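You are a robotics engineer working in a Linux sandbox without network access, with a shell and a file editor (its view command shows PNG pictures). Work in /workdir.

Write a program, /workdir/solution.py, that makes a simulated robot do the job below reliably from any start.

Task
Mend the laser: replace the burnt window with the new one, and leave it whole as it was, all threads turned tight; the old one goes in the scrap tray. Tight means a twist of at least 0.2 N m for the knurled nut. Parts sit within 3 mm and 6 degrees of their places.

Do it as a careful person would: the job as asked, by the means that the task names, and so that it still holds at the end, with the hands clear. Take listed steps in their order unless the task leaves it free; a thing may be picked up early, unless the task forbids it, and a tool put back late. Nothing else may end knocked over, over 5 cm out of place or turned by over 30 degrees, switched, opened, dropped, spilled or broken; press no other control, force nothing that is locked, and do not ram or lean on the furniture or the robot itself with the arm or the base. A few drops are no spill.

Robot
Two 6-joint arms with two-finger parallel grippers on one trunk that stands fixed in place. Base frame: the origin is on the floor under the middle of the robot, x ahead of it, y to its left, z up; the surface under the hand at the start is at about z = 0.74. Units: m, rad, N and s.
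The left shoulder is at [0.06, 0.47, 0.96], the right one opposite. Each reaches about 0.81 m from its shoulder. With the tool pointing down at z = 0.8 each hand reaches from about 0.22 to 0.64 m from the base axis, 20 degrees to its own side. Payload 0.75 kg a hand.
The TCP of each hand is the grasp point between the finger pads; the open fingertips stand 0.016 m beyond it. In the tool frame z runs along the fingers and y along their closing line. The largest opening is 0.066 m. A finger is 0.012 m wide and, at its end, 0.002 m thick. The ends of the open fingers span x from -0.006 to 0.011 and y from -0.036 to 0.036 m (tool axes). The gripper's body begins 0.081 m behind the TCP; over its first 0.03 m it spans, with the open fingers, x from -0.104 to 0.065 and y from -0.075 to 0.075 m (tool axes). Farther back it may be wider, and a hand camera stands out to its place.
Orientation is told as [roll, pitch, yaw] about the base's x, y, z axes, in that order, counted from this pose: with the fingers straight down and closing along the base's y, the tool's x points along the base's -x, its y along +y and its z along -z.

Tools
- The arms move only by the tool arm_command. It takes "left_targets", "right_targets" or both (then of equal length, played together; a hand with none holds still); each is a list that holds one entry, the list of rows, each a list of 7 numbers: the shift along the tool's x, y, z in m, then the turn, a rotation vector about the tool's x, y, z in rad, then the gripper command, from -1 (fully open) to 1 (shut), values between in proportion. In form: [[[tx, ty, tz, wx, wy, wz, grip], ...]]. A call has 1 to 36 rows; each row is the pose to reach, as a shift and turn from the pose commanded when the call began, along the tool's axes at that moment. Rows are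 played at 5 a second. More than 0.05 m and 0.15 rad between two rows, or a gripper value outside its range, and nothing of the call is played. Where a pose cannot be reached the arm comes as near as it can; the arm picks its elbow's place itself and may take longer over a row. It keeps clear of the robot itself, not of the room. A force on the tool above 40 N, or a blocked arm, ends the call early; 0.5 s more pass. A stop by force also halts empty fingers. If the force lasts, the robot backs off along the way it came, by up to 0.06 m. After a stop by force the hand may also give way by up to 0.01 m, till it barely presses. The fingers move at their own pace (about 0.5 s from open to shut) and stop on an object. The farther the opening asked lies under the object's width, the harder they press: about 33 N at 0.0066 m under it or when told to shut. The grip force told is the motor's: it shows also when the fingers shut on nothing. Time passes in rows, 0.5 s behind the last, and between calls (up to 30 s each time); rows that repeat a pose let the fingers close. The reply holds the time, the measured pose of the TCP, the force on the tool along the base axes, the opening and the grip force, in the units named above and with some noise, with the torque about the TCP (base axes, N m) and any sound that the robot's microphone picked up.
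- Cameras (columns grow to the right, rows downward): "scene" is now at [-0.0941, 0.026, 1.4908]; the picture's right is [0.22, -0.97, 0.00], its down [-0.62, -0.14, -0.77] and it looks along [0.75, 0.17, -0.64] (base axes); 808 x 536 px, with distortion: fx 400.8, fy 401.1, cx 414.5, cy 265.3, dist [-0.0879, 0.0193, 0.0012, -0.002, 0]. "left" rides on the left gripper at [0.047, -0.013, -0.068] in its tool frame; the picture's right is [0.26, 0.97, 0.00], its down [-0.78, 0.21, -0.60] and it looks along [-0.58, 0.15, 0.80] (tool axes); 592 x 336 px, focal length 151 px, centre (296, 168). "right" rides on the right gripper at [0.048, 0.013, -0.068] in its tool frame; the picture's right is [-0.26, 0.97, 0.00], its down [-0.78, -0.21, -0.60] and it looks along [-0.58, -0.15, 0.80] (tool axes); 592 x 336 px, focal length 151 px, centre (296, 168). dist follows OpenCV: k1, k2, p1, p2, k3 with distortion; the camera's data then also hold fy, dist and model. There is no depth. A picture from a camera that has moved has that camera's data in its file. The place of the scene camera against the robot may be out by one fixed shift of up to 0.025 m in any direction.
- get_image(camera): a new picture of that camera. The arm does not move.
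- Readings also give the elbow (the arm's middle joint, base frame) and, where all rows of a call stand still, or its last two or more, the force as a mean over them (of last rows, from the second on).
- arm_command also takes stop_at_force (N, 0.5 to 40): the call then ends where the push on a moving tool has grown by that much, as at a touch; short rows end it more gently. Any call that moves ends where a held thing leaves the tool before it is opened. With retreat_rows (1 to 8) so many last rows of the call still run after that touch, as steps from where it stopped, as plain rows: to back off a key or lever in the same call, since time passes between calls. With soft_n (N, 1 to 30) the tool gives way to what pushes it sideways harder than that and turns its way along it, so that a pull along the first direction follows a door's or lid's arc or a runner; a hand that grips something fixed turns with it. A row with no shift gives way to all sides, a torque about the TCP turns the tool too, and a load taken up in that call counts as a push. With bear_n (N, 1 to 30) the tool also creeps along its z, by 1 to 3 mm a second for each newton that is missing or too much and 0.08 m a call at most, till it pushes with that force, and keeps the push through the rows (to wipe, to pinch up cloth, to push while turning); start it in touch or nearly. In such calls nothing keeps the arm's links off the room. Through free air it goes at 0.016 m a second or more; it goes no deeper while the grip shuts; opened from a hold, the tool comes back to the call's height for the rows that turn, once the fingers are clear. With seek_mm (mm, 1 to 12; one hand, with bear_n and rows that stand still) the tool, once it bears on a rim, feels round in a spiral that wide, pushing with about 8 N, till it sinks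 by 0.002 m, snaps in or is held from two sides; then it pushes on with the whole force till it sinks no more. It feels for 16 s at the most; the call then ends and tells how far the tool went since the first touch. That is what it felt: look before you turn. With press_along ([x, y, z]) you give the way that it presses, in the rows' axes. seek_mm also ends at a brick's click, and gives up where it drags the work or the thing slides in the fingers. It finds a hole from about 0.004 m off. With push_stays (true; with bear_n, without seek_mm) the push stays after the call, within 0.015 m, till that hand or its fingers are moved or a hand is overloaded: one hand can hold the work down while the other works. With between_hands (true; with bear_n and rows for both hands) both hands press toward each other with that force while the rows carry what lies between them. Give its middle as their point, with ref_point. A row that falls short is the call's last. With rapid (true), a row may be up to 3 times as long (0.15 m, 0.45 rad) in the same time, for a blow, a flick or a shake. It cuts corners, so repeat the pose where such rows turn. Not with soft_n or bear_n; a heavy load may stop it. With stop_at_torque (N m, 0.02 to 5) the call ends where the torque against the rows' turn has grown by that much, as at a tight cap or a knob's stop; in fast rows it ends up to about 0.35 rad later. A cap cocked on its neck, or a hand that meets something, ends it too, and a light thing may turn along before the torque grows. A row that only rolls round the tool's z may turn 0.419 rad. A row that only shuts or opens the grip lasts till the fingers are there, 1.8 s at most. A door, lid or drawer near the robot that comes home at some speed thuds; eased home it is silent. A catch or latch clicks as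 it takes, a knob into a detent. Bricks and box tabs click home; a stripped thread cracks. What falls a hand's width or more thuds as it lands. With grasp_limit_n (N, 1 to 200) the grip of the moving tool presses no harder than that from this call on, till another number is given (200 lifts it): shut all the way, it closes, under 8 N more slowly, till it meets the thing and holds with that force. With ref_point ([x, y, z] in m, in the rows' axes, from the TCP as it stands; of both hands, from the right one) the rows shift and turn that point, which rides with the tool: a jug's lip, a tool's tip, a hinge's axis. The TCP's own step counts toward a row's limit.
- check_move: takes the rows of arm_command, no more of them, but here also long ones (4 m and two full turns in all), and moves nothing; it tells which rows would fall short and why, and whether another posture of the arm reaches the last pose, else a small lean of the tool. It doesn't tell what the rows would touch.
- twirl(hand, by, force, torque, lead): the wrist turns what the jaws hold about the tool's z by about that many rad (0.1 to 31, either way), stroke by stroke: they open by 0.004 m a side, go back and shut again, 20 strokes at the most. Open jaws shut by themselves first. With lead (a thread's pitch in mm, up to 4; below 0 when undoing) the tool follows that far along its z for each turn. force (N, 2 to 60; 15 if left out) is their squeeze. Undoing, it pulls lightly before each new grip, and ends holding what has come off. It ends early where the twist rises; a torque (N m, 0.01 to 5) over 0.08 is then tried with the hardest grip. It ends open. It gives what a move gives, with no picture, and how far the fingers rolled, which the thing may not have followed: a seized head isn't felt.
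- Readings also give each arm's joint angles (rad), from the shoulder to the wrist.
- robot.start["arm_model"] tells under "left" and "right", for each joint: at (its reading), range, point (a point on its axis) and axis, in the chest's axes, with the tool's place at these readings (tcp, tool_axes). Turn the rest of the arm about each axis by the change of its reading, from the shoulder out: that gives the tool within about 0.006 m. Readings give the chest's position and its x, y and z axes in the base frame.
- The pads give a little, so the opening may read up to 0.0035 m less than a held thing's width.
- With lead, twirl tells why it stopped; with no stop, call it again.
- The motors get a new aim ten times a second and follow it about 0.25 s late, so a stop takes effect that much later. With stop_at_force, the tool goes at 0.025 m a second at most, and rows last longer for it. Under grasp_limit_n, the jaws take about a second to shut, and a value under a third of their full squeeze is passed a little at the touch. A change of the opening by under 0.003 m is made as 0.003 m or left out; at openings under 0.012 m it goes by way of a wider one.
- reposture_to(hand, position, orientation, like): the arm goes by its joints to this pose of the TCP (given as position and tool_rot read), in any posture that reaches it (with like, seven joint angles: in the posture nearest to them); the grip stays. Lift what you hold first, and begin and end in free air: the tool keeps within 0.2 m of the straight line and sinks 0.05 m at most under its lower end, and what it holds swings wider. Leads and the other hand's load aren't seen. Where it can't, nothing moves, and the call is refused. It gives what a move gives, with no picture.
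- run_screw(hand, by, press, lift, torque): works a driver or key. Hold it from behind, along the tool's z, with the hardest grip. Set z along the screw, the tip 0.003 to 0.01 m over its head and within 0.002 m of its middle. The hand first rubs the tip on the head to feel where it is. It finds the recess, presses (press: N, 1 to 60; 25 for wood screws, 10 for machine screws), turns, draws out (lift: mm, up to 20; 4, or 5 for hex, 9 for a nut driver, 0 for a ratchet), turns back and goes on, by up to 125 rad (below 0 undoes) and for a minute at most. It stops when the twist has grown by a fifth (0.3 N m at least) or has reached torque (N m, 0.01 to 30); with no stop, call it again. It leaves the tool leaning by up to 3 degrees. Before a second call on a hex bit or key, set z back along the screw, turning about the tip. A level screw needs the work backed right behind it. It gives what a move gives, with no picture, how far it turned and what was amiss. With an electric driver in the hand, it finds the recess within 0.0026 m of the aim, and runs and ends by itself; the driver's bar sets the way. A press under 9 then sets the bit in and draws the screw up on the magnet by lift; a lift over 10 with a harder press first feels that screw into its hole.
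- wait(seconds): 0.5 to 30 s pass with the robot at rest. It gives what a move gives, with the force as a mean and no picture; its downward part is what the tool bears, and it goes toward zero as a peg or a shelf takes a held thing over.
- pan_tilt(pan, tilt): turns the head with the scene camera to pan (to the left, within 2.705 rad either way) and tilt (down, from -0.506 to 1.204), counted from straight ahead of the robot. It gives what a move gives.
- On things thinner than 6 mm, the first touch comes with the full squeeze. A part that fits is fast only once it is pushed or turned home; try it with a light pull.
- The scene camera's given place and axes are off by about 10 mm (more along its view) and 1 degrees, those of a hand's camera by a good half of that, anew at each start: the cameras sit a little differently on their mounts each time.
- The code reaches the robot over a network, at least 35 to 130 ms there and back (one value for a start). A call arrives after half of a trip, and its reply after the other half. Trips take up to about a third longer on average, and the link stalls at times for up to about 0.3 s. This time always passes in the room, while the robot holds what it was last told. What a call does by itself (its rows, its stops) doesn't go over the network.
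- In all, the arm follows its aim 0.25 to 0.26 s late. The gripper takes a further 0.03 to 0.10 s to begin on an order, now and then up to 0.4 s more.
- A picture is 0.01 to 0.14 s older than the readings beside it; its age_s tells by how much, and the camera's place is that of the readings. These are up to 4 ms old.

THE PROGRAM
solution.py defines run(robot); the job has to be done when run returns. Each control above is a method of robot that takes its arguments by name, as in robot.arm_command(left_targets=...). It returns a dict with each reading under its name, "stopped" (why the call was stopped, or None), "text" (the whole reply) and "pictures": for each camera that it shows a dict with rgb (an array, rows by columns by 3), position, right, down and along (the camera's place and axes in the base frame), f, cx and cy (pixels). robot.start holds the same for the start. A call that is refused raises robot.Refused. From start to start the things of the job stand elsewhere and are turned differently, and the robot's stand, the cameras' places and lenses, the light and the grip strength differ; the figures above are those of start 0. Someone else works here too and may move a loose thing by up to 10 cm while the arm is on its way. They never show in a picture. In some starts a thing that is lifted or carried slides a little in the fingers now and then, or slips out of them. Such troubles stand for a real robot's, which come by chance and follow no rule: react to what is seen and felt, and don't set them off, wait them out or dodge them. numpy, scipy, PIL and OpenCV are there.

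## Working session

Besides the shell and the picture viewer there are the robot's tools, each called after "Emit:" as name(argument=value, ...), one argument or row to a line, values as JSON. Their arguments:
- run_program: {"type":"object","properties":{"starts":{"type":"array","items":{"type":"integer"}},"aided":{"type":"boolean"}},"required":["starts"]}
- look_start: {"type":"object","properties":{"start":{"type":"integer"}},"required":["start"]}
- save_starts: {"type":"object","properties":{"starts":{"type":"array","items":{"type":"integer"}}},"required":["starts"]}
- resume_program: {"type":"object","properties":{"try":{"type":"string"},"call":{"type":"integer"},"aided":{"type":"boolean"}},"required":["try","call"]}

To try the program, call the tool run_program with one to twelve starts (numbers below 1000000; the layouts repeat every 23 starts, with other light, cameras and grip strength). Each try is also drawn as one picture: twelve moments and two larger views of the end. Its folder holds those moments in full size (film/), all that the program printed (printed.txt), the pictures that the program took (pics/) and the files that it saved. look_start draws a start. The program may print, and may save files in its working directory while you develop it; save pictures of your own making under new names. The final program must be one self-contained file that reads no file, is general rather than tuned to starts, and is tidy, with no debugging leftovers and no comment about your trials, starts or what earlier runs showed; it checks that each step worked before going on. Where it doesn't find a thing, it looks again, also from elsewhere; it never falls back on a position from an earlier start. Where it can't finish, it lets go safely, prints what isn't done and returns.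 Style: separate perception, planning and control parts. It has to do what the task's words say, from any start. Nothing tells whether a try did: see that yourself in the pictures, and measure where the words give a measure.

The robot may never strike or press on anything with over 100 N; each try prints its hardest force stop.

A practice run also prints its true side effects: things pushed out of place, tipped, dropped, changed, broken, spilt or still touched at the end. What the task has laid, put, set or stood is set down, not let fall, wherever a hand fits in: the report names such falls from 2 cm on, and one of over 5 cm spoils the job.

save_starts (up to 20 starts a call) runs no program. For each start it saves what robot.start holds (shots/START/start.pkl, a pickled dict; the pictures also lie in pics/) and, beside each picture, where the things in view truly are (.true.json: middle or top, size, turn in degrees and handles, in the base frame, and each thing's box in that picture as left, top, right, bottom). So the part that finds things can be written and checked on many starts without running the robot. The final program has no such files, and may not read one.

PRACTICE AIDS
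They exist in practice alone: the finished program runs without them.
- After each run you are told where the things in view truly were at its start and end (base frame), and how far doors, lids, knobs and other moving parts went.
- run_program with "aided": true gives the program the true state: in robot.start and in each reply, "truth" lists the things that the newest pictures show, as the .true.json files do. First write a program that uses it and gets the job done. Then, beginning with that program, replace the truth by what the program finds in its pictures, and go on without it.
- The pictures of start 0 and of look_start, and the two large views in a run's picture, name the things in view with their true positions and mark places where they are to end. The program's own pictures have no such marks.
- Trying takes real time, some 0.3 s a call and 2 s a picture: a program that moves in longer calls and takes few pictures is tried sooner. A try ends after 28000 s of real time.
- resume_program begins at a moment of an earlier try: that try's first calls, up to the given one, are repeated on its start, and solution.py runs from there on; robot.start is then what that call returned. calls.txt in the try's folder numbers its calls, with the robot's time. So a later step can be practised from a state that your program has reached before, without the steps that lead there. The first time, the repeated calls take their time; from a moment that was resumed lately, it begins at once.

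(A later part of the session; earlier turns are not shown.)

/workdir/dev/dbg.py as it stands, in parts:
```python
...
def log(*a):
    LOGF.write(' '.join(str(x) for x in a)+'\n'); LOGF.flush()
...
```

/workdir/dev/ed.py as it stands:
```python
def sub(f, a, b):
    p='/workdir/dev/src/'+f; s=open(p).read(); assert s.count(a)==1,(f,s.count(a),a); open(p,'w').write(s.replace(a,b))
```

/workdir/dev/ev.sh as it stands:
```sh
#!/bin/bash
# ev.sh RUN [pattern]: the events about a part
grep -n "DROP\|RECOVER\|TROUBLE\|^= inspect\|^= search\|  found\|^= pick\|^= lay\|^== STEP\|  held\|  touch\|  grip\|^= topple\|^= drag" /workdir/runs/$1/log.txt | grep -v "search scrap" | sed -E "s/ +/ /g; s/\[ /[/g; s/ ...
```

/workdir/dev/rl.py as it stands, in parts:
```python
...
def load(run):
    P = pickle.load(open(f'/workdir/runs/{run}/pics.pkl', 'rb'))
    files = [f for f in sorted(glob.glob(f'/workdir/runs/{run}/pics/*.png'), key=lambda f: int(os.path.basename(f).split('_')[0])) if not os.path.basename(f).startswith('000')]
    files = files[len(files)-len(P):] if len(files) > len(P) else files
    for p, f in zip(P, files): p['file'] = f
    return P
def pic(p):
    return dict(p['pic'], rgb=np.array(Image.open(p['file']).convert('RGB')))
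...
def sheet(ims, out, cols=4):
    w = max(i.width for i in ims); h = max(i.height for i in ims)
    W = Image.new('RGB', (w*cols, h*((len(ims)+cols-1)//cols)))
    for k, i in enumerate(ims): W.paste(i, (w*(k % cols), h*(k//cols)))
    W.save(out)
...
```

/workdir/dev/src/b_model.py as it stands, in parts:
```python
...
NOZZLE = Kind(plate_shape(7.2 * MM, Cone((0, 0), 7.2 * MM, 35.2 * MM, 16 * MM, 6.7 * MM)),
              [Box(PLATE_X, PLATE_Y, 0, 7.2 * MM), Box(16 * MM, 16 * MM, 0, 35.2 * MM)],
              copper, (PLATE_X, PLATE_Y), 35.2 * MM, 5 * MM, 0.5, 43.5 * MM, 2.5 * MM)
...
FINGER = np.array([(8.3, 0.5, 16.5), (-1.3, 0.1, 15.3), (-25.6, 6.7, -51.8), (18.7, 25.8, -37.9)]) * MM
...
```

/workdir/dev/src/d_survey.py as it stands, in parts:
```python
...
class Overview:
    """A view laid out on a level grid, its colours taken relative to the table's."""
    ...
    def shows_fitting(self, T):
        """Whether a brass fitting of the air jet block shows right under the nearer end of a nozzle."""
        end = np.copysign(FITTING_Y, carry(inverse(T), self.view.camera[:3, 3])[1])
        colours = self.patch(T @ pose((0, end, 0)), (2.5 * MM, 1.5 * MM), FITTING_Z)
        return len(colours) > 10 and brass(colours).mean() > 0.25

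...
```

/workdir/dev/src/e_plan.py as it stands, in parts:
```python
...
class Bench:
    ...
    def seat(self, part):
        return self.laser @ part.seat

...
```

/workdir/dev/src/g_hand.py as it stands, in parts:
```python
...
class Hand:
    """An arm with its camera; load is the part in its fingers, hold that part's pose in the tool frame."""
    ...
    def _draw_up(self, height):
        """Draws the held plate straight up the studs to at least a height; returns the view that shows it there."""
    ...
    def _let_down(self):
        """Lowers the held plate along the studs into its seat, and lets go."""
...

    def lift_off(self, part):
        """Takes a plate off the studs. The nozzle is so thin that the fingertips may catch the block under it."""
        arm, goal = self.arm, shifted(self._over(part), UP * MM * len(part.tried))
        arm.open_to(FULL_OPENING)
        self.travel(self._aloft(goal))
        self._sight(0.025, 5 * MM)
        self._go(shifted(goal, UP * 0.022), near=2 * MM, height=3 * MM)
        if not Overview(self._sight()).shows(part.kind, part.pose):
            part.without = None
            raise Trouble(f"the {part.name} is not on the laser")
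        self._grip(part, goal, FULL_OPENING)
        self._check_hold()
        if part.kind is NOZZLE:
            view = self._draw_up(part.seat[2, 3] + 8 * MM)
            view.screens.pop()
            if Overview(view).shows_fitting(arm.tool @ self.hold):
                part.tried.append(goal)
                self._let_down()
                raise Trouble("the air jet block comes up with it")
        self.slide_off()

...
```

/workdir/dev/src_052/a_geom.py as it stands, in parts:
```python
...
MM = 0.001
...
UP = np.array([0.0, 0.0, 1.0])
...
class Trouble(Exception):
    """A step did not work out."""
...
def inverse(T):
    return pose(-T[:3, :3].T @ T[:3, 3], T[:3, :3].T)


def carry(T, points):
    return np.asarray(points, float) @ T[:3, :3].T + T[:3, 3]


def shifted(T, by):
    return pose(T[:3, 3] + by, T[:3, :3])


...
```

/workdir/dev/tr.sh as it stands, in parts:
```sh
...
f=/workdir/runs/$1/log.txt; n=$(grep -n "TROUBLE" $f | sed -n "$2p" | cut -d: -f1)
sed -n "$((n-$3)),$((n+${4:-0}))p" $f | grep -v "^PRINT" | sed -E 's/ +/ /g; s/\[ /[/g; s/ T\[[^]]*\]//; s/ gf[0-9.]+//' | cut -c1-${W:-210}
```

```bash
cd /workdir; sed -n 318,345p runs/052_start346/log.txt | sed -E 's/ +/ /g; s/\[ /[/g; s/ T\[[^]]*\]//; s/ gf[0-9.]+//' | cut -c1-150; echo; sed -n 1305,1330p runs/052_start335/log.txt | sed -E 's/ +/ /g; s/\[ /[/g; s/ T\[[^]]*\]//; s/ gf[0-9.]+//' | cut -c1-420
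```

```text
 free False 0
#226 t428 arm r 2r [0. 0. 0.] g-0.15 p[443.4 -36. 891.1] r[-0.3 2.2 135.9] F[-13.3 -16.2 -5.3] w38.1 
#227 t430 arm r 8r [0.2 0. -0. ] g-0.15 p[443.1 -35.5 890.5] r[0.2 -2.2 -40.7] F[-6.9 -9.3 -1.8] w38.1 
 settle True 0 [0.4 -0.4 -0.7] [-0. 0.1 -0.6] st 0.593
#228 t432 arm r 2r [0. 0. 0.] g1.00 p[442.7 -35.2 890.6] r[0.3 -2.1 -41.5] F[15.1 17.2 7.3] w24.2 
#229 t434 arm r 8r [0.2 0. -0. ] g1.00 p[444.5 -36.6 890.9] r[-0.4 2.2 135.2] F[11.5 10.9 5.2] w24.2 
#230 t436 arm r 9r [-0.2 -0. -8.8] g1.00 p[444.4 -36.6 891.2] r[0.3 2.2 136.2] F[1.2 0.4 -1.9] w24.2 
#231 t438 arm r 5r [0.2 -0.4 8.3] g1.00 p[444.5 -36.5 891. ] r[0.1 2.2 136.3] F[10.7 9.6 5.7] w24.2 
 free False 2
#232 t439 arm r 2r [0. 0. 0.] g-0.15 p[444.3 -35.1 889.3] r[-0.2 2.2 136.3] F[13.1 14.3 0.5] w38.3 
#233 t441 arm r 8r [0.2 0. -0. ] g-0.15 p[442.6 -36.1 881. ] r[-0.5 -2.2 -40.4] F[15.9 18.6 0. ] w38.3 
#234 t442 arm r 1r [-2. -0.4 -0.1] g-0.15 p[441.6 -36.6 884.2] r[-0.7 -2.1 -41.3] F[-9.3 -11.1 -6.6] w38.3 
#235 t443 arm r 1r [-0.5 0.6 -2.1] g-0.15 p[442.1 -36.5 885.6] r[-0.6 -2.2 -41.4] F[10.9 12.4 0.8] w38.3 
#236 t444 arm r 1r [-0.4 0.4 -1.2] g-0.15 p[442.6 -36.1 888.1] r[-0.4 -2.2 -41.4] F[-10.7 -11.2 -5.2] w38.3 
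 settle True 3 [0.9 0.2 1.7] [0.5 -0.3 0.2] st 0.594
#237 t445 arm r 2r [0. 0. 0.] g1.00 p[443. -35.4 888.4] r[-0.2 -2.1 -41. ] F[-13.9 -15.7 -6.8] w24.2 
#238 t447 arm r 8r [0.2 0. -0. ] g1.00 p[443.9 -36.2 889.2] r[0.3 2.2 136.2] F[-5.3 -6.1 -1.7] w24.2 
#239 t449 arm r 5r [-1.2 -0.1 -6.8] g1.00 p[444.1 -36.2 889.1] r[0.4 2. 136.5] F[16.1 19.5 6.5] w24.2 stopped in row 4 (right hand): the force on the 
#240 t450 arm r 5r [-1.6 -3.7 -20.1] g1.00 p[444. -36.2 889.3] r[0.1 2.1 136.3] F[-10.4 -13.6 -14.8] w24.2 
 free False 2
#241 t451 arm r 2r [0. 0. 0.] g-0.15 p[444.5 -35. 891.7] r[-0.3 2. 136.3] F[-3.7 -3.9 -6.9] w38.3 
#242 t454 arm r 8r [0.2 0. -0. ] g-0.15 p[444.5 -33.7 896.1] r[0.7 -2.2 -40.8] F[18.4 21.8 1.7] w38.3 
#243 t454 arm r 1r [-2.5 0. -0.5] g-0.15 p[444.6 -33.6 896.2] r[0.8 -2.2 -41.4] F[4. 5.8 -3.2] w38.3 
#244 t455 arm r 1r [-0.2 -0.6 1.5] g-0.15 p[444.7 -33.8 892.9] r[0.8 -2.1 -40.9] F[22.8 25.8 1.7] w38.3 
#245 t456 arm r 1r [1.1 -1.4 0.4] g-0.15 p[443.6 -35. 895.4] r[0.3 -2.1 -41.2] F[-7.2 -8.9 -7.5] w38.3 
#246 t457 arm r 1r [-0.1 1. 1.6] g-0.15 p[443.9 -34.5 896.8] r[0.6 -2.1 -41.2] F[4.1 4.1 -1.8] w38.3 
#247 t457 arm r 1r [-1.4 -0.2 1.4] g-0.15 p[444.8 -34.1 895.1] r[0.9 -2.1 -41.2] F[18.7 22.4 2.1] w38.3 
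 settle False 5 [-1.3 -1.8 -5.3] [-0.6 0.5 -0. ] st 0.594

#638 t1195 arm r 20r [-46.7 -1.2 -41.9] g1.00 p[302.8 -50.1 939.8] r[-1.8 -51.5 -40.6] F[-2.6 -16. -2.9] w23.9 
#639 t1198 arm r 15r [116.1 2.8 90. ] g1.00 p[302.5 -50.8 792.7] r[-1.4 -51.5 -40.9] F[-0.7 -2.9 -0.4] w23.9 
#640 image right
 fit 0.59 62 [-0.1 0. -0. ] [0.3 1.1 0.2]
 held [306.7 -46.8 771.4] [7.1 2.9 44.8] in [15.3 0.3 18.1] []
#641 t1201 arm r 10r [14. 0.7 15.2] g1.00 p[303.4 -51.9 768. ] r[-1.6 -52. -40.7] F[3.4 14.1 -4.3] w23.9 
#642 t1202 arm r 1r [-2. -0.5 -1.8] g1.00 p[303.1 -54.1 769.2] r[-2.9 -52.5 -39.6] F[-1.4 -8.2 -1.4] w23.9 
 settle True 1 [1. 1.9 2.8] [0.8 -0.3 0. ] st 0.544
#643 t1205 arm r 11r [11.1 -0.1 8.5] g1.00 p[304.5 -50.7 767.7] r[-0.9 -52.3 -41.3] F[-1.7 2.4 6.2] w23.9 
 touch 5.7 1
#644 t1206 arm r 2r [0. 0. 0.] g-0.22 p[304.6 -50.6 767.6] r[-0.9 -52.3 -41.2] F[0.5 4.6 -0.6] w40.3 
#645 t1208 arm r 12r [-2.7 1.2 -48.3] g-0.22 p[292.4 -39.6 775.9] r[-1.5 -52.2 -40.8] F[-3.4 -19.8 4.8] w40.3 ["right hand out of reach, approached as far as the arm can: row 6 (row 6: the arm would meet the robot's body; short by 0.008 m and 0.0 rad)"]
!! TROUBLE in lay: the right arm did not get through
PRINT Could not yet screw the left nut tight: the right arm did not get through.
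#646 t1209 arm l 1r [0. 0. 0.] g-1.00 p[287.3 419.5 1063.8] r[-2.1 3.7 6. ] F[-0.5 0.4 -0.5] w66.1 
-- RECOVER state03_646
#647 t1210 arm l 2r [0. 0. 0.] g-1.00 p[287.3 419.5 1063.8] r[-2.1 3.7 6. ] F[-0.6 0.4 -0.7] w66.1 
#648 t1211 arm r 2r [0. 0. 0.] g-1.00 p[292.2 -39.2 775.9] r[-1.9 -52.2 -40.3] F[-1.4 -8.1 2.6] w66.1 
#649 t1214 arm r 11r [-29.9 2.6 -25.4] g-1.00 p[291.1 -38.3 803. ] r[-2. -52. -40.] F[4.3 17.9 -6. ] w66.1 
#650 t1217 arm r 14r [-109.2 -1.4 -82.6] g-1.00 p[291.7 -37.8 939.2] r[-1.7 -52. -40.3] F[0.8 6. -1.2] w66.1 
#651 t1220 arm r 10r [-44.1 -9.1 -27.2] g-1.00 p[290.2 -47.6 992.2] r[-1.7 -52.1 -40.6] F[-1.3 -5.9 -3.8] w66.1 
#652 t1222 arm r 6r [41.3 -9.8 38.8] g-1.00 p[288.5 -56.9 940.1] r[-0.4 -52. -42. ] F[2.6 13.7 2.2] w66.1 
#653 t1227 arm r 21r [-172.4 -194.4 87. ] g-1.00 p[288.7 -317.6 1024.4] r[-7.9 -13.7 -9.5] F[7.1 7.4 1.9] w66.1 
#654 t1229 arm r 8r [-24.5 -106.1 -9.6] g-1.00 p[283.2 -427.6 1052.6] r[-0.6 -0.8 2.8] F[-7.2 -1.7 -7.6] w66.1 
#655 image scene
 fit 0.58 150 [-1.6 3.5 -0.6] [-2.1 2.3 -4. ]
```

```bash
cd /workdir; cat dev/dbg3.py dev/dbg4.py; cat dev/mk.sh
```

```text
# practice only: lets go of the load now and then, to exercise the recovery
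DROP = dict(rng=np.random.default_rng(), left=3, rate=0.005, kinds=None)
_plain_play = Arm._play
def _dropping(self, orders, grips, **o):
    hand = next(h for h in JOB[0].hands if h.arm is self); rng = DROP['rng']
    if hand.load and DROP['left'] and min(grips) > 0.9 and len(orders) > 5 and not o and (not DROP['kinds'] or hand.load.name.split()[-1] in DROP['kinds']) \
            and rng.random() < DROP['rate'] * len(orders) and (orders[0] - orders[-1])[:ROLL].any():
        k = int(rng.integers(0, len(orders) - 3))
        P = self.as_true(self.chain.tool(orders[k] - self.sag)[0]) @ hand.hold
        if P[2, 3] > TABLE_Z + 0.03:
            DROP['left'] -= 1
            log(f'-- DROP {hand.load.name} at {P[:3,3]*1000}')
            with suppress(Trouble): _plain_play(self, orders[:k + 3], [1.0] * k + [grip_for(hand.load.kind.width + 0.004)] * 3)
            self.order = self.order; self.aim = self.angles
            with suppress(Trouble): _plain_play(self, [self.order] * 2, [1.0] * 2)
            if self.opening < 0.005: raise Slipped('dropped for practice')
            raise Blocked('dropped for practice, caught')
    return _plain_play(self, orders, grips, **o)
Arm._play = _dropping
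DROP.update(kinds=['nut'], left=2, rate=0.012)
#!/bin/bash
# usage: mk.sh [extra files...]  -> solution.py
cd /workdir; cat dev/src/*.py "$@" > solution.py; python3 -m py_compile solution.py
```

```bash
cd /workdir; cat > dev/dbg7.py <<'E'
# practice only: the first grip on the seated nozzle is made too deep, to exercise the check for the block
_DEEP = [1]
_plain_grip = Hand._grip
def _deep(self, part, goal, opening):
    if part.kind is NOZZLE and part.seated and _DEEP:
        _DEEP.pop(); goal = shifted(goal, -UP * 2.2 * MM); log('-- DROP deep grip')
    return _plain_grip(self, part, goal, opening)
Hand._grip = _deep
E
dev/mk.sh dev/dbg.py dev/dbg2.py dev/dbg7.py
```

```text
(no output)
```

Emit:
run_program(
  starts=[347,348,349,350,351,352],
)

```text
start 347: the program ran to its end; ended at 774 s after 390 calls; force stops 4, the hardest at 59 N; side effects: none; picture: runs/053_start347/film.png
truly, at the start (base frame, m): new window middle [0.322, -0.173, 0.75], turned 57.0 degrees; air jet block middle [0.443, 0.01, 0.84], turned -90.0 degrees; copper nozzle middle [0.443, 0.01, 0.865], turned -90.0 degrees; knurled nut middle [0.443, 0.058, 0.868], turned -90.0 degrees; knurled nut middle [0.443, -0.038, 0.868], turned -90.0 degrees; burnt window middle [0.443, 0.01, 0.826], turned -90.0 degrees; scrap tray top [0.448, 0.28, 0.744], turned -90.0 degrees; clean pad middle [0.318, -0.115, 0.742], turned -92.0 degrees; scrap tray middle [0.448, 0.28, 0.755], turned -90.0 degrees
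truly, at the end (base frame, m): new window middle [0.309, 0.012, 0.746], turned -180.0 degrees; air jet block middle [0.346, 0.323, 0.747], turned -87.0 degrees; copper nozzle middle [0.285, 0.316, 0.758], turned -88.0 degrees; knurled nut middle [0.403, 0.432, 0.753], turned 109.0 degrees; knurled nut middle [0.43, -0.137, 0.753], turned -167.0 degrees; burnt window middle [0.443, 0.01, 0.826], turned -90.0 degrees; scrap tray top [0.448, 0.28, 0.744], turned -90.0 degrees; scrap tray middle [0.448, 0.28, 0.755], turned -90.0 degrees; clean pad middle [0.318, -0.115, 0.742], turned -92.0 degrees
Could not yet take off the nozzle: the left arm did not get through.
Could not yet take off the nozzle: something lies under the nozzle.
Could not yet take off the nozzle: something lies under the nozzle.
Could not yet take off the nozzle: something lies under the nozzle.
Could not yet take off the nozzle: something lies under the nozzle.
Stopped: something lies under the nozzle. Not done: take off the nozzle; take off the air jet block; put the burnt window into the scrap tray; put on the new window; put on the air jet block; put on the nozzle; screw the left nut tight; screw the right nut tight; leave the burnt window in the scrap tray.
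While clearing away: something lies under the nozzle.

start 348: the program ran to its end; ended at 1223 s after 669 calls; force stops 0; side effects: none; picture: runs/053_start348/film.png
truly, at the start (base frame, m): new window middle [0.496, -0.105, 0.746], turned 8.0 degrees; air jet block middle [0.443, 0.01, 0.84], turned -90.0 degrees; copper nozzle middle [0.443, 0.01, 0.865], turned -90.0 degrees; knurled nut middle [0.443, 0.058, 0.868], turned -90.0 degrees; knurled nut middle [0.443, -0.038, 0.868], turned -90.0 degrees; burnt window middle [0.443, 0.01, 0.826], turned -90.0 degrees; scrap tray top [0.448, 0.28, 0.744], turned -90.0 degrees; scrap tray middle [0.448, 0.28, 0.755], turned -90.0 degrees; clean pad middle [0.428, -0.24, 0.742], turned -90.0 degrees
truly, at the end (base frame, m): new window middle [0.444, 0.009, 0.826], turned 90.0 degrees; air jet block middle [0.444, 0.009, 0.84], turned -90.0 degrees; copper nozzle middle [0.424, 0.007, 0.865], turned -67.0 degrees; knurled nut middle [0.401, 0.428, 0.753], turned 100.0 degrees; knurled nut middle [0.338, -0.154, 0.753], turned -169.0 degrees; burnt window middle [0.45, 0.279, 0.75], turned -90.0 degrees; scrap tray top [0.448, 0.28, 0.744], turned -90.0 degrees; scrap tray middle [0.448, 0.28, 0.755], turned -90.0 degrees; clean pad middle [0.428, -0.24, 0.742], turned -90.0 degrees
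Could not yet put on the nozzle: it slipped out of the fingers.
Could not yet put on the nozzle: no hand can get at the nozzle.
Could not yet put on the nozzle: no hand can get at the nozzle.
Could not yet put on the nozzle: no hand can get at the nozzle.
Could not yet put on the nozzle: no hand can get at the nozzle.
Stopped: no hand can get at the nozzle. Not done: put on the nozzle; screw the left nut tight; screw the right nut tight; leave the burnt window in the scrap tray.

start 349: the program ran to its end; ended at 1524 s after 813 calls; force stops 0; side effects: none; picture: runs/053_start349/film.png
truly, at the start (base frame, m): new window middle [0.439, -0.178, 0.75], turned 43.0 degrees; air jet block middle [0.443, 0.01, 0.84], turned -90.0 degrees; copper nozzle middle [0.443, 0.01, 0.865], turned -90.0 degrees; knurled nut middle [0.443, 0.058, 0.868], turned -90.0 degrees; knurled nut middle [0.443, -0.038, 0.868], turned -90.0 degrees; burnt window middle [0.443, 0.01, 0.826], turned -90.0 degrees; scrap tray top [0.448, 0.28, 0.744], turned -90.0 degrees; scrap tray middle [0.448, 0.28, 0.755], turned -90.0 degrees; clean pad middle [0.429, -0.265, 0.742], turned -99.0 degrees
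truly, at the end (base frame, m): new window middle [0.444, 0.009, 0.826], turned -90.0 degrees; air jet block middle [0.444, 0.009, 0.84], turned -90.0 degrees; copper nozzle middle [0.444, 0.009, 0.865], turned -90.0 degrees; knurled nut middle [0.443, 0.058, 0.868], turned 2.0 degrees; knurled nut middle [0.443, -0.038, 0.868], turned 32.0 degrees; burnt window middle [0.452, 0.282, 0.75], turned -91.0 degrees; scrap tray top [0.449, 0.283, 0.744], turned -90.0 degrees; scrap tray middle [0.449, 0.283, 0.755], turned -90.0 degrees; clean pad middle [0.428, -0.265, 0.742], turned -98.0 degrees
Could not yet screw the left nut tight: the left nut is not where it was.
The laser is mended, and the burnt window lies in the scrap tray.

start 350: the program ran to its end; ended at 1473 s after 815 calls; force stops 0; side effects: none; picture: runs/053_start350/film.png
truly, at the start (base frame, m): new window middle [0.42, -0.211, 0.75], turned -36.0 degrees; air jet block middle [0.493, 0.11, 0.84], turned -90.0 degrees; copper nozzle middle [0.493, 0.11, 0.865], turned -90.0 degrees; knurled nut middle [0.493, 0.158, 0.868], turned -90.0 degrees; knurled nut middle [0.493, 0.062, 0.868], turned -90.0 degrees; burnt window middle [0.493, 0.11, 0.826], turned -90.0 degrees; scrap tray top [0.498, 0.38, 0.744], turned -90.0 degrees; clean pad middle [0.47, -0.188, 0.742], turned -123.0 degrees; scrap tray middle [0.498, 0.38, 0.755], turned -90.0 degrees
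truly, at the end (base frame, m): new window middle [0.494, 0.109, 0.826], turned -90.0 degrees; air jet block middle [0.494, 0.109, 0.84], turned -90.0 degrees; copper nozzle middle [0.494, 0.109, 0.865], turned -90.0 degrees; knurled nut middle [0.493, 0.158, 0.868], turned 28.0 degrees; knurled nut middle [0.493, 0.062, 0.868], turned 59.0 degrees; burnt window middle [0.508, 0.38, 0.75], turned -91.0 degrees; scrap tray top [0.504, 0.378, 0.744], turned -91.0 degrees; scrap tray middle [0.504, 0.378, 0.755], turned -91.0 degrees; clean pad middle [0.47, -0.188, 0.742], turned -123.0 degrees
Could not yet take off the nozzle: the air jet block comes up with it.
Could not yet put on the nozzle: the nozzle is not where it was.
The laser is mended, and the burnt window lies in the scrap tray.

start 351: the program ran to its end; ended at 1032 s after 514 calls; force stops 0; side effects: none; picture: runs/053_start351/film.png
truly, at the start (base frame, m): new window middle [0.533, -0.06, 0.75], turned -177.0 degrees; air jet block middle [0.493, 0.11, 0.84], turned -90.0 degrees; copper nozzle middle [0.493, 0.11, 0.865], turned -90.0 degrees; knurled nut middle [0.493, 0.158, 0.868], turned -90.0 degrees; knurled nut middle [0.493, 0.062, 0.868], turned -90.0 degrees; burnt window middle [0.493, 0.11, 0.826], turned -90.0 degrees; scrap tray top [0.498, 0.38, 0.744], turned -90.0 degrees; scrap tray middle [0.498, 0.38, 0.755], turned -90.0 degrees; clean pad middle [0.539, -0.105, 0.742], turned -58.0 degrees
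truly, at the end (base frame, m): new window middle [0.306, -0.03, 0.746], turned -94.0 degrees; air jet block middle [0.373, 0.322, 0.747], turned -88.0 degrees; copper nozzle middle [0.372, 0.322, 0.772], turned -88.0 degrees; knurled nut middle [0.301, 0.151, 0.753], turned 105.0 degrees; knurled nut middle [0.3, 0.22, 0.753], turned 136.0 degrees; burnt window middle [0.493, 0.11, 0.826], turned -90.0 degrees; scrap tray top [0.498, 0.38, 0.744], turned -90.0 degrees; scrap tray middle [0.498, 0.38, 0.755], turned -90.0 degrees
Could not yet take off the air jet block: the air jet block is not on the laser.
Could not yet take off the air jet block: the air jet block is not where it was.
Could not yet take off the air jet block: the air jet block is not where it was.
Could not yet take off the air jet block: the air jet block is not where it was.
Could not yet take off the air jet block: the air jet block is not where it was.
Stopped: the air jet block is not where it was. Not done: take off the air jet block; put the burnt window into the scrap tray; put on the new window; put on the air jet block; put on the nozzle; screw the left nut tight; screw the right nut tight; leave the burnt window in the scrap tray.

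start 352: the program ran to its end; ended at 1421 s after 769 calls; force stops 0; side effects: none; picture: runs/053_start352/film.png
truly, at the start (base frame, m): new window middle [0.509, -0.223, 0.75], turned -152.0 degrees; air jet block middle [0.443, 0.01, 0.84], turned -90.0 degrees; copper nozzle middle [0.443, 0.01, 0.865], turned -90.0 degrees; knurled nut middle [0.443, 0.058, 0.868], turned -90.0 degrees; knurled nut middle [0.443, -0.038, 0.868], turned -90.0 degrees; burnt window middle [0.443, 0.01, 0.826], turned -90.0 degrees; scrap tray top [0.448, 0.28, 0.744], turned -90.0 degrees; scrap tray middle [0.448, 0.28, 0.755], turned -90.0 degrees; clean pad middle [0.523, -0.177, 0.742], turned -89.0 degrees
truly, at the end (base frame, m): new window middle [0.444, 0.009, 0.826], turned 90.0 degrees; air jet block middle [0.444, 0.009, 0.84], turned -90.0 degrees; copper nozzle middle [0.444, 0.009, 0.865], turned -90.0 degrees; knurled nut middle [0.443, 0.058, 0.868], turned 28.0 degrees; knurled nut middle [0.443, -0.038, 0.868], turned 29.0 degrees; burnt window middle [0.449, 0.283, 0.75], turned -89.0 degrees; scrap tray top [0.448, 0.28, 0.744], turned -90.0 degrees; scrap tray middle [0.448, 0.28, 0.755], turned -90.0 degrees
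The laser is mended, and the burnt window lies in the scrap tray.
```

```bash
cd /workdir; for s in 347 351 350 349 352 348; do echo == $s; W=130 dev/ev.sh 053_start$s | awk 'f||/take off the nozzle/{f=1;print}' | head -7; done; cat > /tmp/v.py <<'E'
exec(open('/workdir/dev/rl.py').read())
ims=[]
for s in (347,351,350):
    run=f'053_start{s}'; L=open(f'/workdir/runs/{run}/log.txt').read().split('\n')
    g=next(k for k,l in enumerate(L) if 'DROP deep' in l)
    ns=[int(L[k].split()[0][1:]) for k in range(g,g+40) if ' image ' in L[k]][:2]
    P={p['n']:p for p in load(run)}
    ims+=[Image.fromarray(pic(P[n])['rgb']) for n in ns]
sheet(ims,'/tmp/a.png',2)
E
python /tmp/v.py
```

```text
== 347
389:== STEP take off the nozzle t=525 real=639
409:-- DROP deep grip
421: grip 43.7 [0.6 -1.3 0.1] 10
424: held [444.1 9.9 848. ] [-0.1 0.1 -0.7] in [4.1 -0. 16. ] []
428: held [444.7 9.8 857.6] [0.4 0.1 -0.5] in [4. 0. 16.2] []
434: held [445.5 9.7 889.6] [1.2 0.7 -0.3] in [4. -0. 16.] []
447: held [346.2 317.7 776.3] [-0.9 -0.8 0. ] in [4. 0. 16.2] []
== 351
400:== STEP take off the nozzle t=533 real=699
414:-- DROP deep grip
421: grip 43.9 [0.3 -0.1 0.6] 5
424: held [493. 109.7 847.7] [-0.1 0.1 0.6] in [3.8 0. 15.9] []
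429: held [493.5 110.2 858.7] [0.6 0.5 0.6] in [3.8 0. 15.8] []
435: held [493.2 111. 882.8] [0.4 0.3 0.7] in [3.9 -0. 15.7] []
444: held [376. 318.4 777.3] [-0.2 -1.4 -0.3] in [3.9 -0. 15.9] []
== 350
373:== STEP take off the nozzle t=481 real=600
388:-- DROP deep grip
392: grip 43.9 [-0.1 -0.4 1.2] 2
395: held [492.1 110.9 847.4] [-0.1 -0. 0.9] in [4.2 0.1 15.7] []
399: held [492.2 111.7 858.7] [0.6 0.6 0.5] in [4.2 0.1 15.6] []
403: held [492.7 110.3 853.1] [0.1 0. 0.7] in [4.2 0.1 15.6] []
406: touch -0.4 2
== 349
379:== STEP take off the nozzle t=511 real=658
396:-- DROP deep grip
402: grip 43.8 [0.4 -0.3 0.3] 4
405: held [443.7 15. 847.7] [-0.1 -0.3 -0.4] in [3.9 -0.1 16.1] []
409: held [444.9 15.9 855.9] [0.2 -0.3 -0.7] in [3.9 -0. 16.1] []
414: held [445.2 15. 877.7] [0.4 -0.1 -0.9] in [3.9 -0. 16.1] []
426: held [345.6 318.4 776.3] [-0.6 -1.3 0.2] in [3.7 -0.2 16. ] []
== 352
403:== STEP take off the nozzle t=561 real=708
423:-- DROP deep grip
430: grip 43.7 [-0. 0.2 -0.6] 5
433: held [442.1 2.5 847.9] [0.2 0.1 -1.1] in [3.3 0.1 16.8] []
438: held [441.2 3.7 863.5] [0.9 1.2 -1.1] in [3.3 0.1 16.7] []
443: held [441.9 3.4 880.5] [1.2 1.5 -1. ] in [3.3 0.1 16.8] []
455: held [336.9 327.5 774. ] [-0.4 -1.2 -0.8] in [3.3 0.2 17.2] []
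== 348
401:== STEP take off the nozzle t=539 real=699
417:-- DROP deep grip
423: grip 43.9 [0.3 -0.3 -0.5] 4
426: held [447.1 18.4 848.2] [0.1 0.1 0.2] in [3.5 0. 16.4] []
431: held [447.1 18.7 866. ] [0.9 0.8 0.4] in [3.5 0.1 16.5] []
435: held [446.8 18.7 874.4] [1.2 1. 0.3] in [3.5 0.1 16.4] []
449: held [335.4 317.6 773.7] [-0.5 -0.9 -0.2] in [3.5 0. 16.5] []
```

View /tmp/a.png

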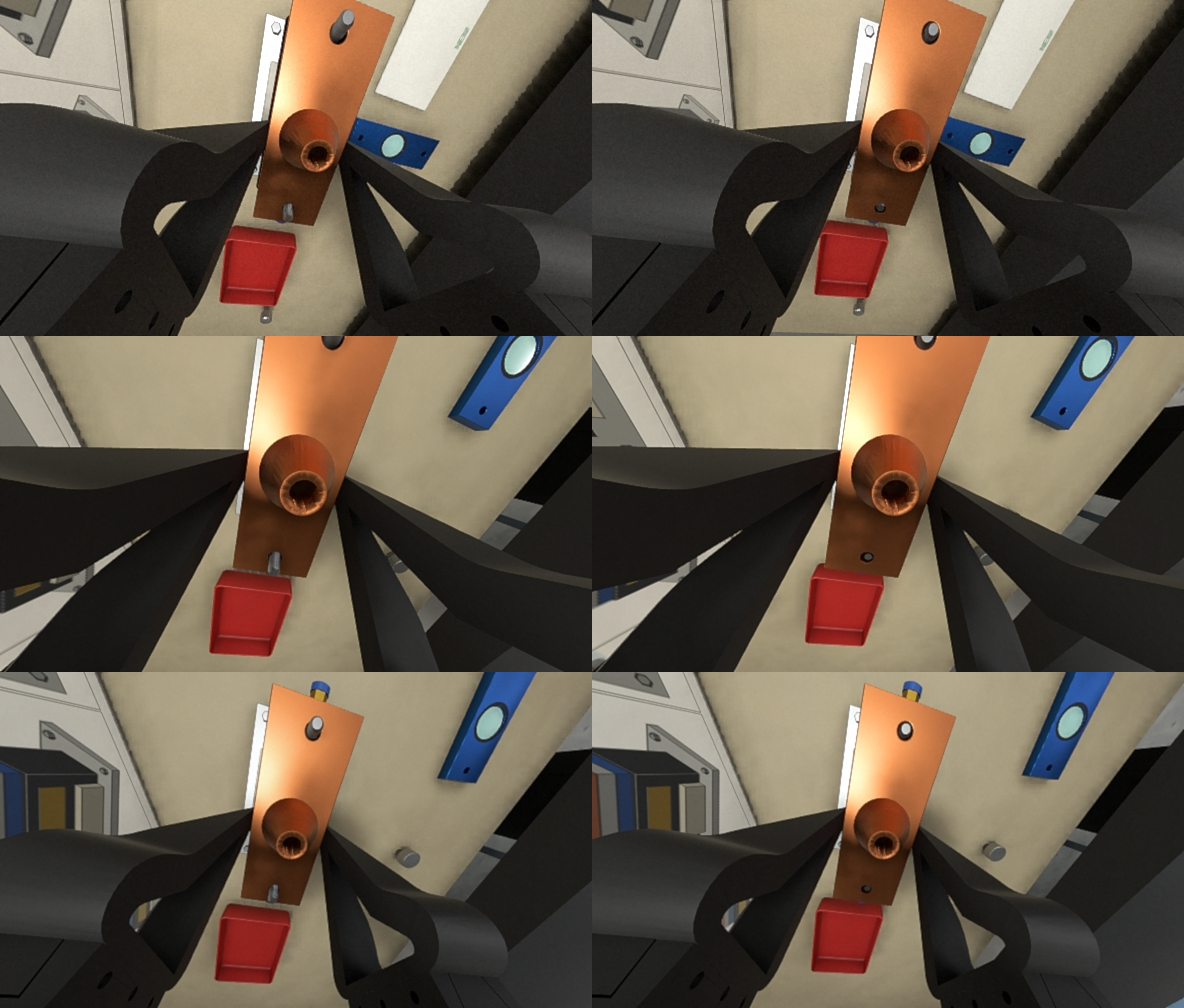

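```bash
cd /workdir; cat > /tmp/e.py <<'E'
exec(open('/workdir/dev/ed.py').read())
sub('g_hand.py','''    def lift_off(self, part):
        """Takes a plate off the studs. The nozzle is so thin that the fingertips may catch the block under it."""
''','''    def _catches_block(self):
        """Whether the fingertips reach under the thin nozzle, or the block is seen to rise with it."""
        view = self._draw_up(self.load.seat[2, 3] + 8 * MM)
        view.screens.pop()
        too_deep = carry(inverse(self.hold), FINGER[:2])[:, 2].min() < 0.4 * MM
        return too_deep or Overview(view).shows_fitting(self.arm.tool @ self.hold)

    def lift_off(self, part):
        """Takes a plate off the studs, gripping it higher after each time that the grip was too deep."""
''')
sub('g_hand.py','''        if part.kind is NOZZLE:
            view = self._draw_up(part.seat[2, 3] + 8 * MM)
            view.screens.pop()
            if Overview(view).shows_fitting(arm.tool @ self.hold):
                part.tried.append(goal)
                self._let_down()
                raise Trouble("the air jet block comes up with it")
''','''        if part.kind is NOZZLE and self._catches_block():
            part.tried.append(goal)
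            self._let_down()
            raise Trouble("the fingers catch the air jet block as well")
''')
E
python /tmp/e.py; W=150 dev/ev.sh 053_start348 | awk 'f||/put on the nozzle/{f=1;print}' | head -24;  W=200 dev/tr.sh 053_start348 1 8; cat > /tmp/v.py <<'E'
exec(open('/workdir/dev/rl.py').read())
run='053_start348'; L=open(f'/workdir/runs/{run}/log.txt').read().split('\n')
g=next(k for k,l in enumerate(L) if 'TROUBLE' in l)
ns=[int(L[k].split()[0][1:]) for k in range(g,g+90) if ' image ' in L[k]][:4]
P={p['n']:p for p in load(run)}
ims=[Image.fromarray(pic(P[n])['rgb']) for n in ns]
ims=[i.crop((300,170,540,306)).resize((592,336),Image.BICUBIC) if i.width>700 else i for i in ims]
sheet(ims,'/tmp/a.png',2)
E
python /tmp/v.py
```

```text
782:== STEP put on the nozzle t=906 real=1160
794: found [332.5 316.3 741.5] [-1.9 -0.3 -0.4] []
800: found [332.4 318. 741.2] [-2. -0.6 -0.2] []
804: grip 43.9 [0.4 -0.2 0.6] 2
808: held [334.8 318.3 764.4] [-2. -1.3 0.3] in [2.7 -0. 18.1] []
809:= pick left done in 16
816: held [410.5 19.2 890.5] [0.7 0.2 0. ] in [2.7 -0. 18.1] []
821: held [412.6 16.3 890. ] [-0.2 -0.4 -0.1] in [2.7 -0. 18. ] []
830: held [428.2 18.8 875.8] [0.6 0.3 0.1] in [2.7 -0. 17.9] []
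840: held [446.5 18.7 873.8] [0.1 0.4 0.4] in [2.7 -0. 18.2] []
853: held [448. 17.9 861.5] [6.5 -0.3 0.3] in [1.9 -0. 18.4] []
869: held [447.4 17.4 859.5] [4.9 -0.1 -0. ] in [1.5 -0. 18.7] []
874:!! TROUBLE in settle: it slipped out of the fingers
877:-- RECOVER state04_563
923:= inspect [426. 15. 847.8] [0. 0. 25.] -> 0.90 [429.9 17.5 844.7] [0.8 0.9 -156.6] []
924:= search nozzle [429.9 17.5 844.7] [0.8 0.9 -156.6] []
930:-- RECOVER state04_584
976:= inspect [426. 15. 847.8] [0. 0. 25.] -> 0.89 [429.8 17.3 844.4] [0.7 -0.4 23.5] []
977:= search nozzle [429.8 17.3 844.4] [0.7 -0.4 23.5] []
983:-- RECOVER state04_605
1029:= inspect [426. 15. 847.8] [0. 0. 25.] -> 0.90 [430. 17.2 844.7] [0.7 0.8 -156.5] []
1030:= search nozzle [430. 17.2 844.7] [0.7 0.8 -156.5] []
1036:-- RECOVER state04_626
1082:= inspect [426. 15. 847.8] [0. 0. 25.] -> 0.89 [430.1 17.6 844.7] [0.8 1.1 -156.6] []
#557 t979 arm l 2r [-2.4 -0.1 5.2] g1.00 p[447.8 25.8 878.6] r[4.6 21.8 91.1] F[9.2 -11.2 -0.2] w43.9 
#558 image left
 fit 0.85 146 [4.9 0. 0.2] [-0. 0.3 -0.4]
 held [447.4 17.4 859.5] [4.9 -0.1 -0. ] in [1.5 -0. 18.7] []
#559 t981 arm l 7r [4.2 1.2 -15.7] g1.00 p[446.8 25.2 887.7] r[8.2 24.4 92.4] F[-10.3 -0.9 -12.7] w44.1 
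#560 t982 arm l 1r [-2.3 0.4 2.2] g1.00 p[446.6 25.3 888.2] r[8.3 24.4 92.3] F[1.5 -10.4 -10.1] w43.9 
#561 t983 arm l 1r [-2.2 -0.9 -0.5] g1.00 p[446.7 25.2 888.9] r[8.3 24.7 91.7] F[-4.3 -7.9 -12.3] w44.1 
#562 t984 arm l 9r [-52.6 71.5 -21. ] g1.00 p[422.5 63.9 886.5] r[18.1 14.6 94.9] F[-5.8 5.3 0. ] w0.0 stopped in row 6 (left hand): the held thing left the tool; the commanded pose is now the measure
!! TROUBLE in settle: it slipped out of the fingers
```

View /tmp/a.png

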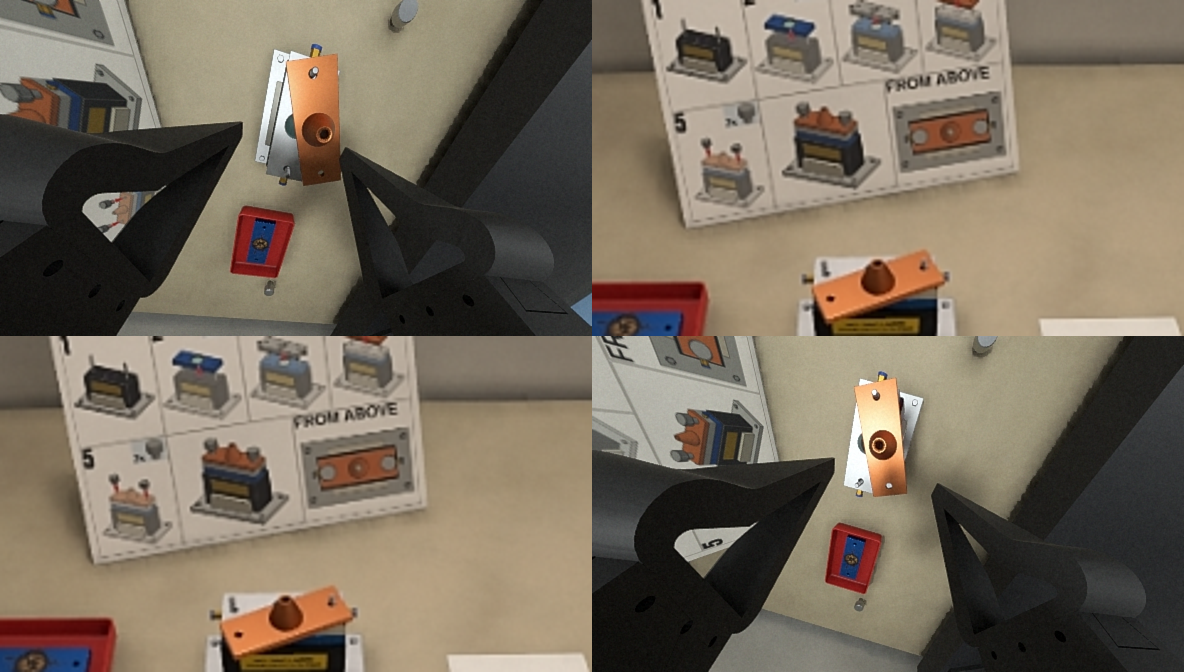

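```bash
cd /workdir; sed -n 830,875p runs/053_start348/log.txt | sed -E 's/ +/ /g; s/\[ /[/g; s/ T\[[^]]*\]//; s/ gf[0-9.]+//' | cut -c1-150; grep -c . /dev/null; grep -h "sight True" runs/053_start348/log.txt | sed -n '1,6p'
```

```text
 held [428.2 18.8 875.8] [0.6 0.3 0.1] in [2.7 -0. 17.9] []
 fit 0.85 47 [-0. -0. 0.] [0.3 -0.6 -0.2]
 sight True twist [0.9 -3.8 0.3] offset [-0.4 0.2 -2.4]
 toseat [-19.5 1.2 28.1] tilt 0.7
#535 t957 arm l 11r [-0. -18.2 2.2] g1.00 p[447.4 25.6 890.2] r[4.8 15. 90.8] F[-6.1 6. -6.2] w43.9 
#536 t958 arm l 1r [1.4 1.2 -0.6] g1.00 p[447.3 25.6 890.3] r[4.8 14.9 91.1] F[-11.3 10.9 -8.1] w43.9 
#537 t959 arm l 1r [-0.1 -0.7 -1. ] g1.00 p[447.1 25.5 893.2] r[4.9 14.8 91. ] F[-15.8 15.4 -8.8] w43.9 
 settle True 2 [0.8 -0.5 -0.1] [-0.3 -0.4 -0.1] st 0.577
#538 image left
 fit 0.84 153 [-0.2 0. 0. ] [-0. -0. -0.2]
 held [446.5 18.7 873.8] [0.1 0.4 0.4] in [2.7 -0. 18.2] []
 fit 0.90 33 [0. 0. 0.] [-0.1 0.5 -0.1]
 sight True twist [0.8 -3.8 0.3] offset [-0.3 -0.3 -2.2]
 toseat [-0.9 0. 26.2] tilt 0.4
#539 t960 arm l 2r [-2.8 -0.9 6.6] g1.00 p[449.1 25.1 891.4] r[4.1 15. 90.5] F[11.3 -9.7 0.1] w43.9 
#540 t961 arm l 1r [0.4 0.9 0.5] g1.00 p[449. 25.4 887.8] r[4. 14.9 90.6] F[12.7 -12.3 -0.6] w43.9 
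#541 t962 arm l 1r [1.1 0.3 -2.5] g1.00 p[446.9 26.5 887.7] r[4.7 14.7 90.7] F[-14.5 14.1 -8.4] w43.9 
#542 t962 arm l 1r [0.9 -1.5 -0.4] g1.00 p[448.1 25.2 889.1] r[4.4 14.9 91. ] F[-9.4 10.3 -6.3] w43.9 
 settle True 3 [-0.2 0.3 -0.4] [0. 0.1 -0.3] st 0.576
#543 t964 arm l 7r [-3.8 0.9 9.7] g1.00 p[448.6 24.5 885.1] r[4. 15.4 90.4] F[13.3 -12.9 0.7] w43.9 
#544 t966 arm l 5r [-2.2 -0.4 5.4] g1.00 p[448.3 24.7 881.1] r[4.1 15.3 91. ] F[-4.2 2.7 -3.8] w43.9 
#545 image left
 fit 0.85 159 [6.9 -0. -0.3] [0. 0.7 -0.4]
 held [448. 17.9 861.5] [6.5 -0.3 0.3] in [1.9 -0. 18.4] []
#546 t969 arm l 10r [1.8 0.2 -13.9] g1.00 p[447.2 26. 880.7] r[5.1 21.3 91.6] F[1.3 -4.3 -8.7] w43.9 
#547 t970 arm l 2r [0.4 -0.3 -0.8] g1.00 p[446.3 25.8 884.7] r[5.8 21.3 92.2] F[-10.1 5.3 -12.7] w44.1 
#548 t970 arm l 1r [-0.6 -0.6 -1.2] g1.00 p[446.9 25.4 889.8] r[5.7 21.1 91.7] F[-14.2 8.6 -9. ] w43.9 
#549 t971 arm l 1r [-2. 0.4 2.4] g1.00 p[447. 25.5 890.1] r[5.5 21.1 91.3] F[6.2 -8.8 -2. ] w43.9 
#550 t972 arm l 1r [-0.3 -0.8 0.4] g1.00 p[447.2 25.5 890. ] r[5.4 21.2 91. ] F[5.9 -8.8 -1.1] w43.9 
#551 t973 arm l 1r [-1.1 0.4 0.3] g1.00 p[447.1 25.5 889.9] r[5.6 21.2 91.4] F[9.5 -11.2 -0.8] w43.9 
#552 t974 arm l 1r [-1. -0.6 0.3] g1.00 p[446.8 25.6 888.2] r[5.8 21.4 91.7] F[7.1 -11.1 -1.9] w43.9 
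#553 t974 arm l 1r [0.1 -0.3 -1.4] g1.00 p[446.8 25.7 888.2] r[5.7 21.3 91.6] F[6.5 -9.4 -3.2] w43.9 
#554 t975 arm l 1r [-0.4 -0.3 -0.4] g1.00 p[446.8 25.7 888.2] r[5.7 21.3 91.6] F[13.2 -15.1 -1.1] w43.9 
#555 t976 arm l 1r [-0.5 -0.3 -0.2] g1.00 p[446.8 25.7 888.2] r[5.7 21.3 91.6] F[4.7 -9.5 -4.6] w43.9 
 settle False 8 [0.7 1.3 0. ] [-0.4 -1. 0.3] st 0.561
#556 t978 arm l 7r [-1.8 -0.8 7.8] g1.00 p[447.9 25.6 883.8] r[4.8 21.6 90.8] F[8.7 -12.7 -1.6] w43.9 
#557 t979 arm l 2r [-2.4 -0.1 5.2] g1.00 p[447.8 25.8 878.6] r[4.6 21.8 91.1] F[9.2 -11.2 -0.2] w43.9 
#558 image left
 fit 0.85 146 [4.9 0. 0.2] [-0. 0.3 -0.4]
 held [447.4 17.4 859.5] [4.9 -0.1 -0. ] in [1.5 -0. 18.7] []
#559 t981 arm l 7r [4.2 1.2 -15.7] g1.00 p[446.8 25.2 887.7] r[8.2 24.4 92.4] F[-10.3 -0.9 -12.7] w44.1 
#560 t982 arm l 1r [-2.3 0.4 2.2] g1.00 p[446.6 25.3 888.2] r[8.3 24.4 92.3] F[1.5 -10.4 -10.1] w43.9 
#561 t983 arm l 1r [-2.2 -0.9 -0.5] g1.00 p[446.7 25.2 888.9] r[8.3 24.7 91.7] F[-4.3 -7.9 -12.3] w44.1 
#562 t984 arm l 9r [-52.6 71.5 -21. ] g1.00 p[422.5 63.9 886.5] r[18.1 14.6 94.9] F[-5.8 5.3 0. ] w0.0 stopped in row 6 (left hand): the held thing le
!! TROUBLE in settle: it slipped out of the fingers
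PRINT Could not yet put on the nozzle: it slipped out of the fingers.
0
  sight True twist [ 2.  -0.2 -2.2] offset [-8.7 -8.4  0.1]
  sight True twist [ 2.3 -0.1 -2. ] offset [-8.4 -8.4  1. ]
  sight True twist [-0.3 -3.7  0.1] offset [ -9.6 -21.1  -1.1]
  sight True twist [-0.2 -3.7 -0. ] offset [ -9.3 -20.5  -2.2]
  sight True twist [ 2.4 -0.2 -2. ] offset [ 4.6 11.9 -0.6]
  sight True twist [-0.4 -3.7  0.1] offset [ 0.2  1.2 -3.7]
```

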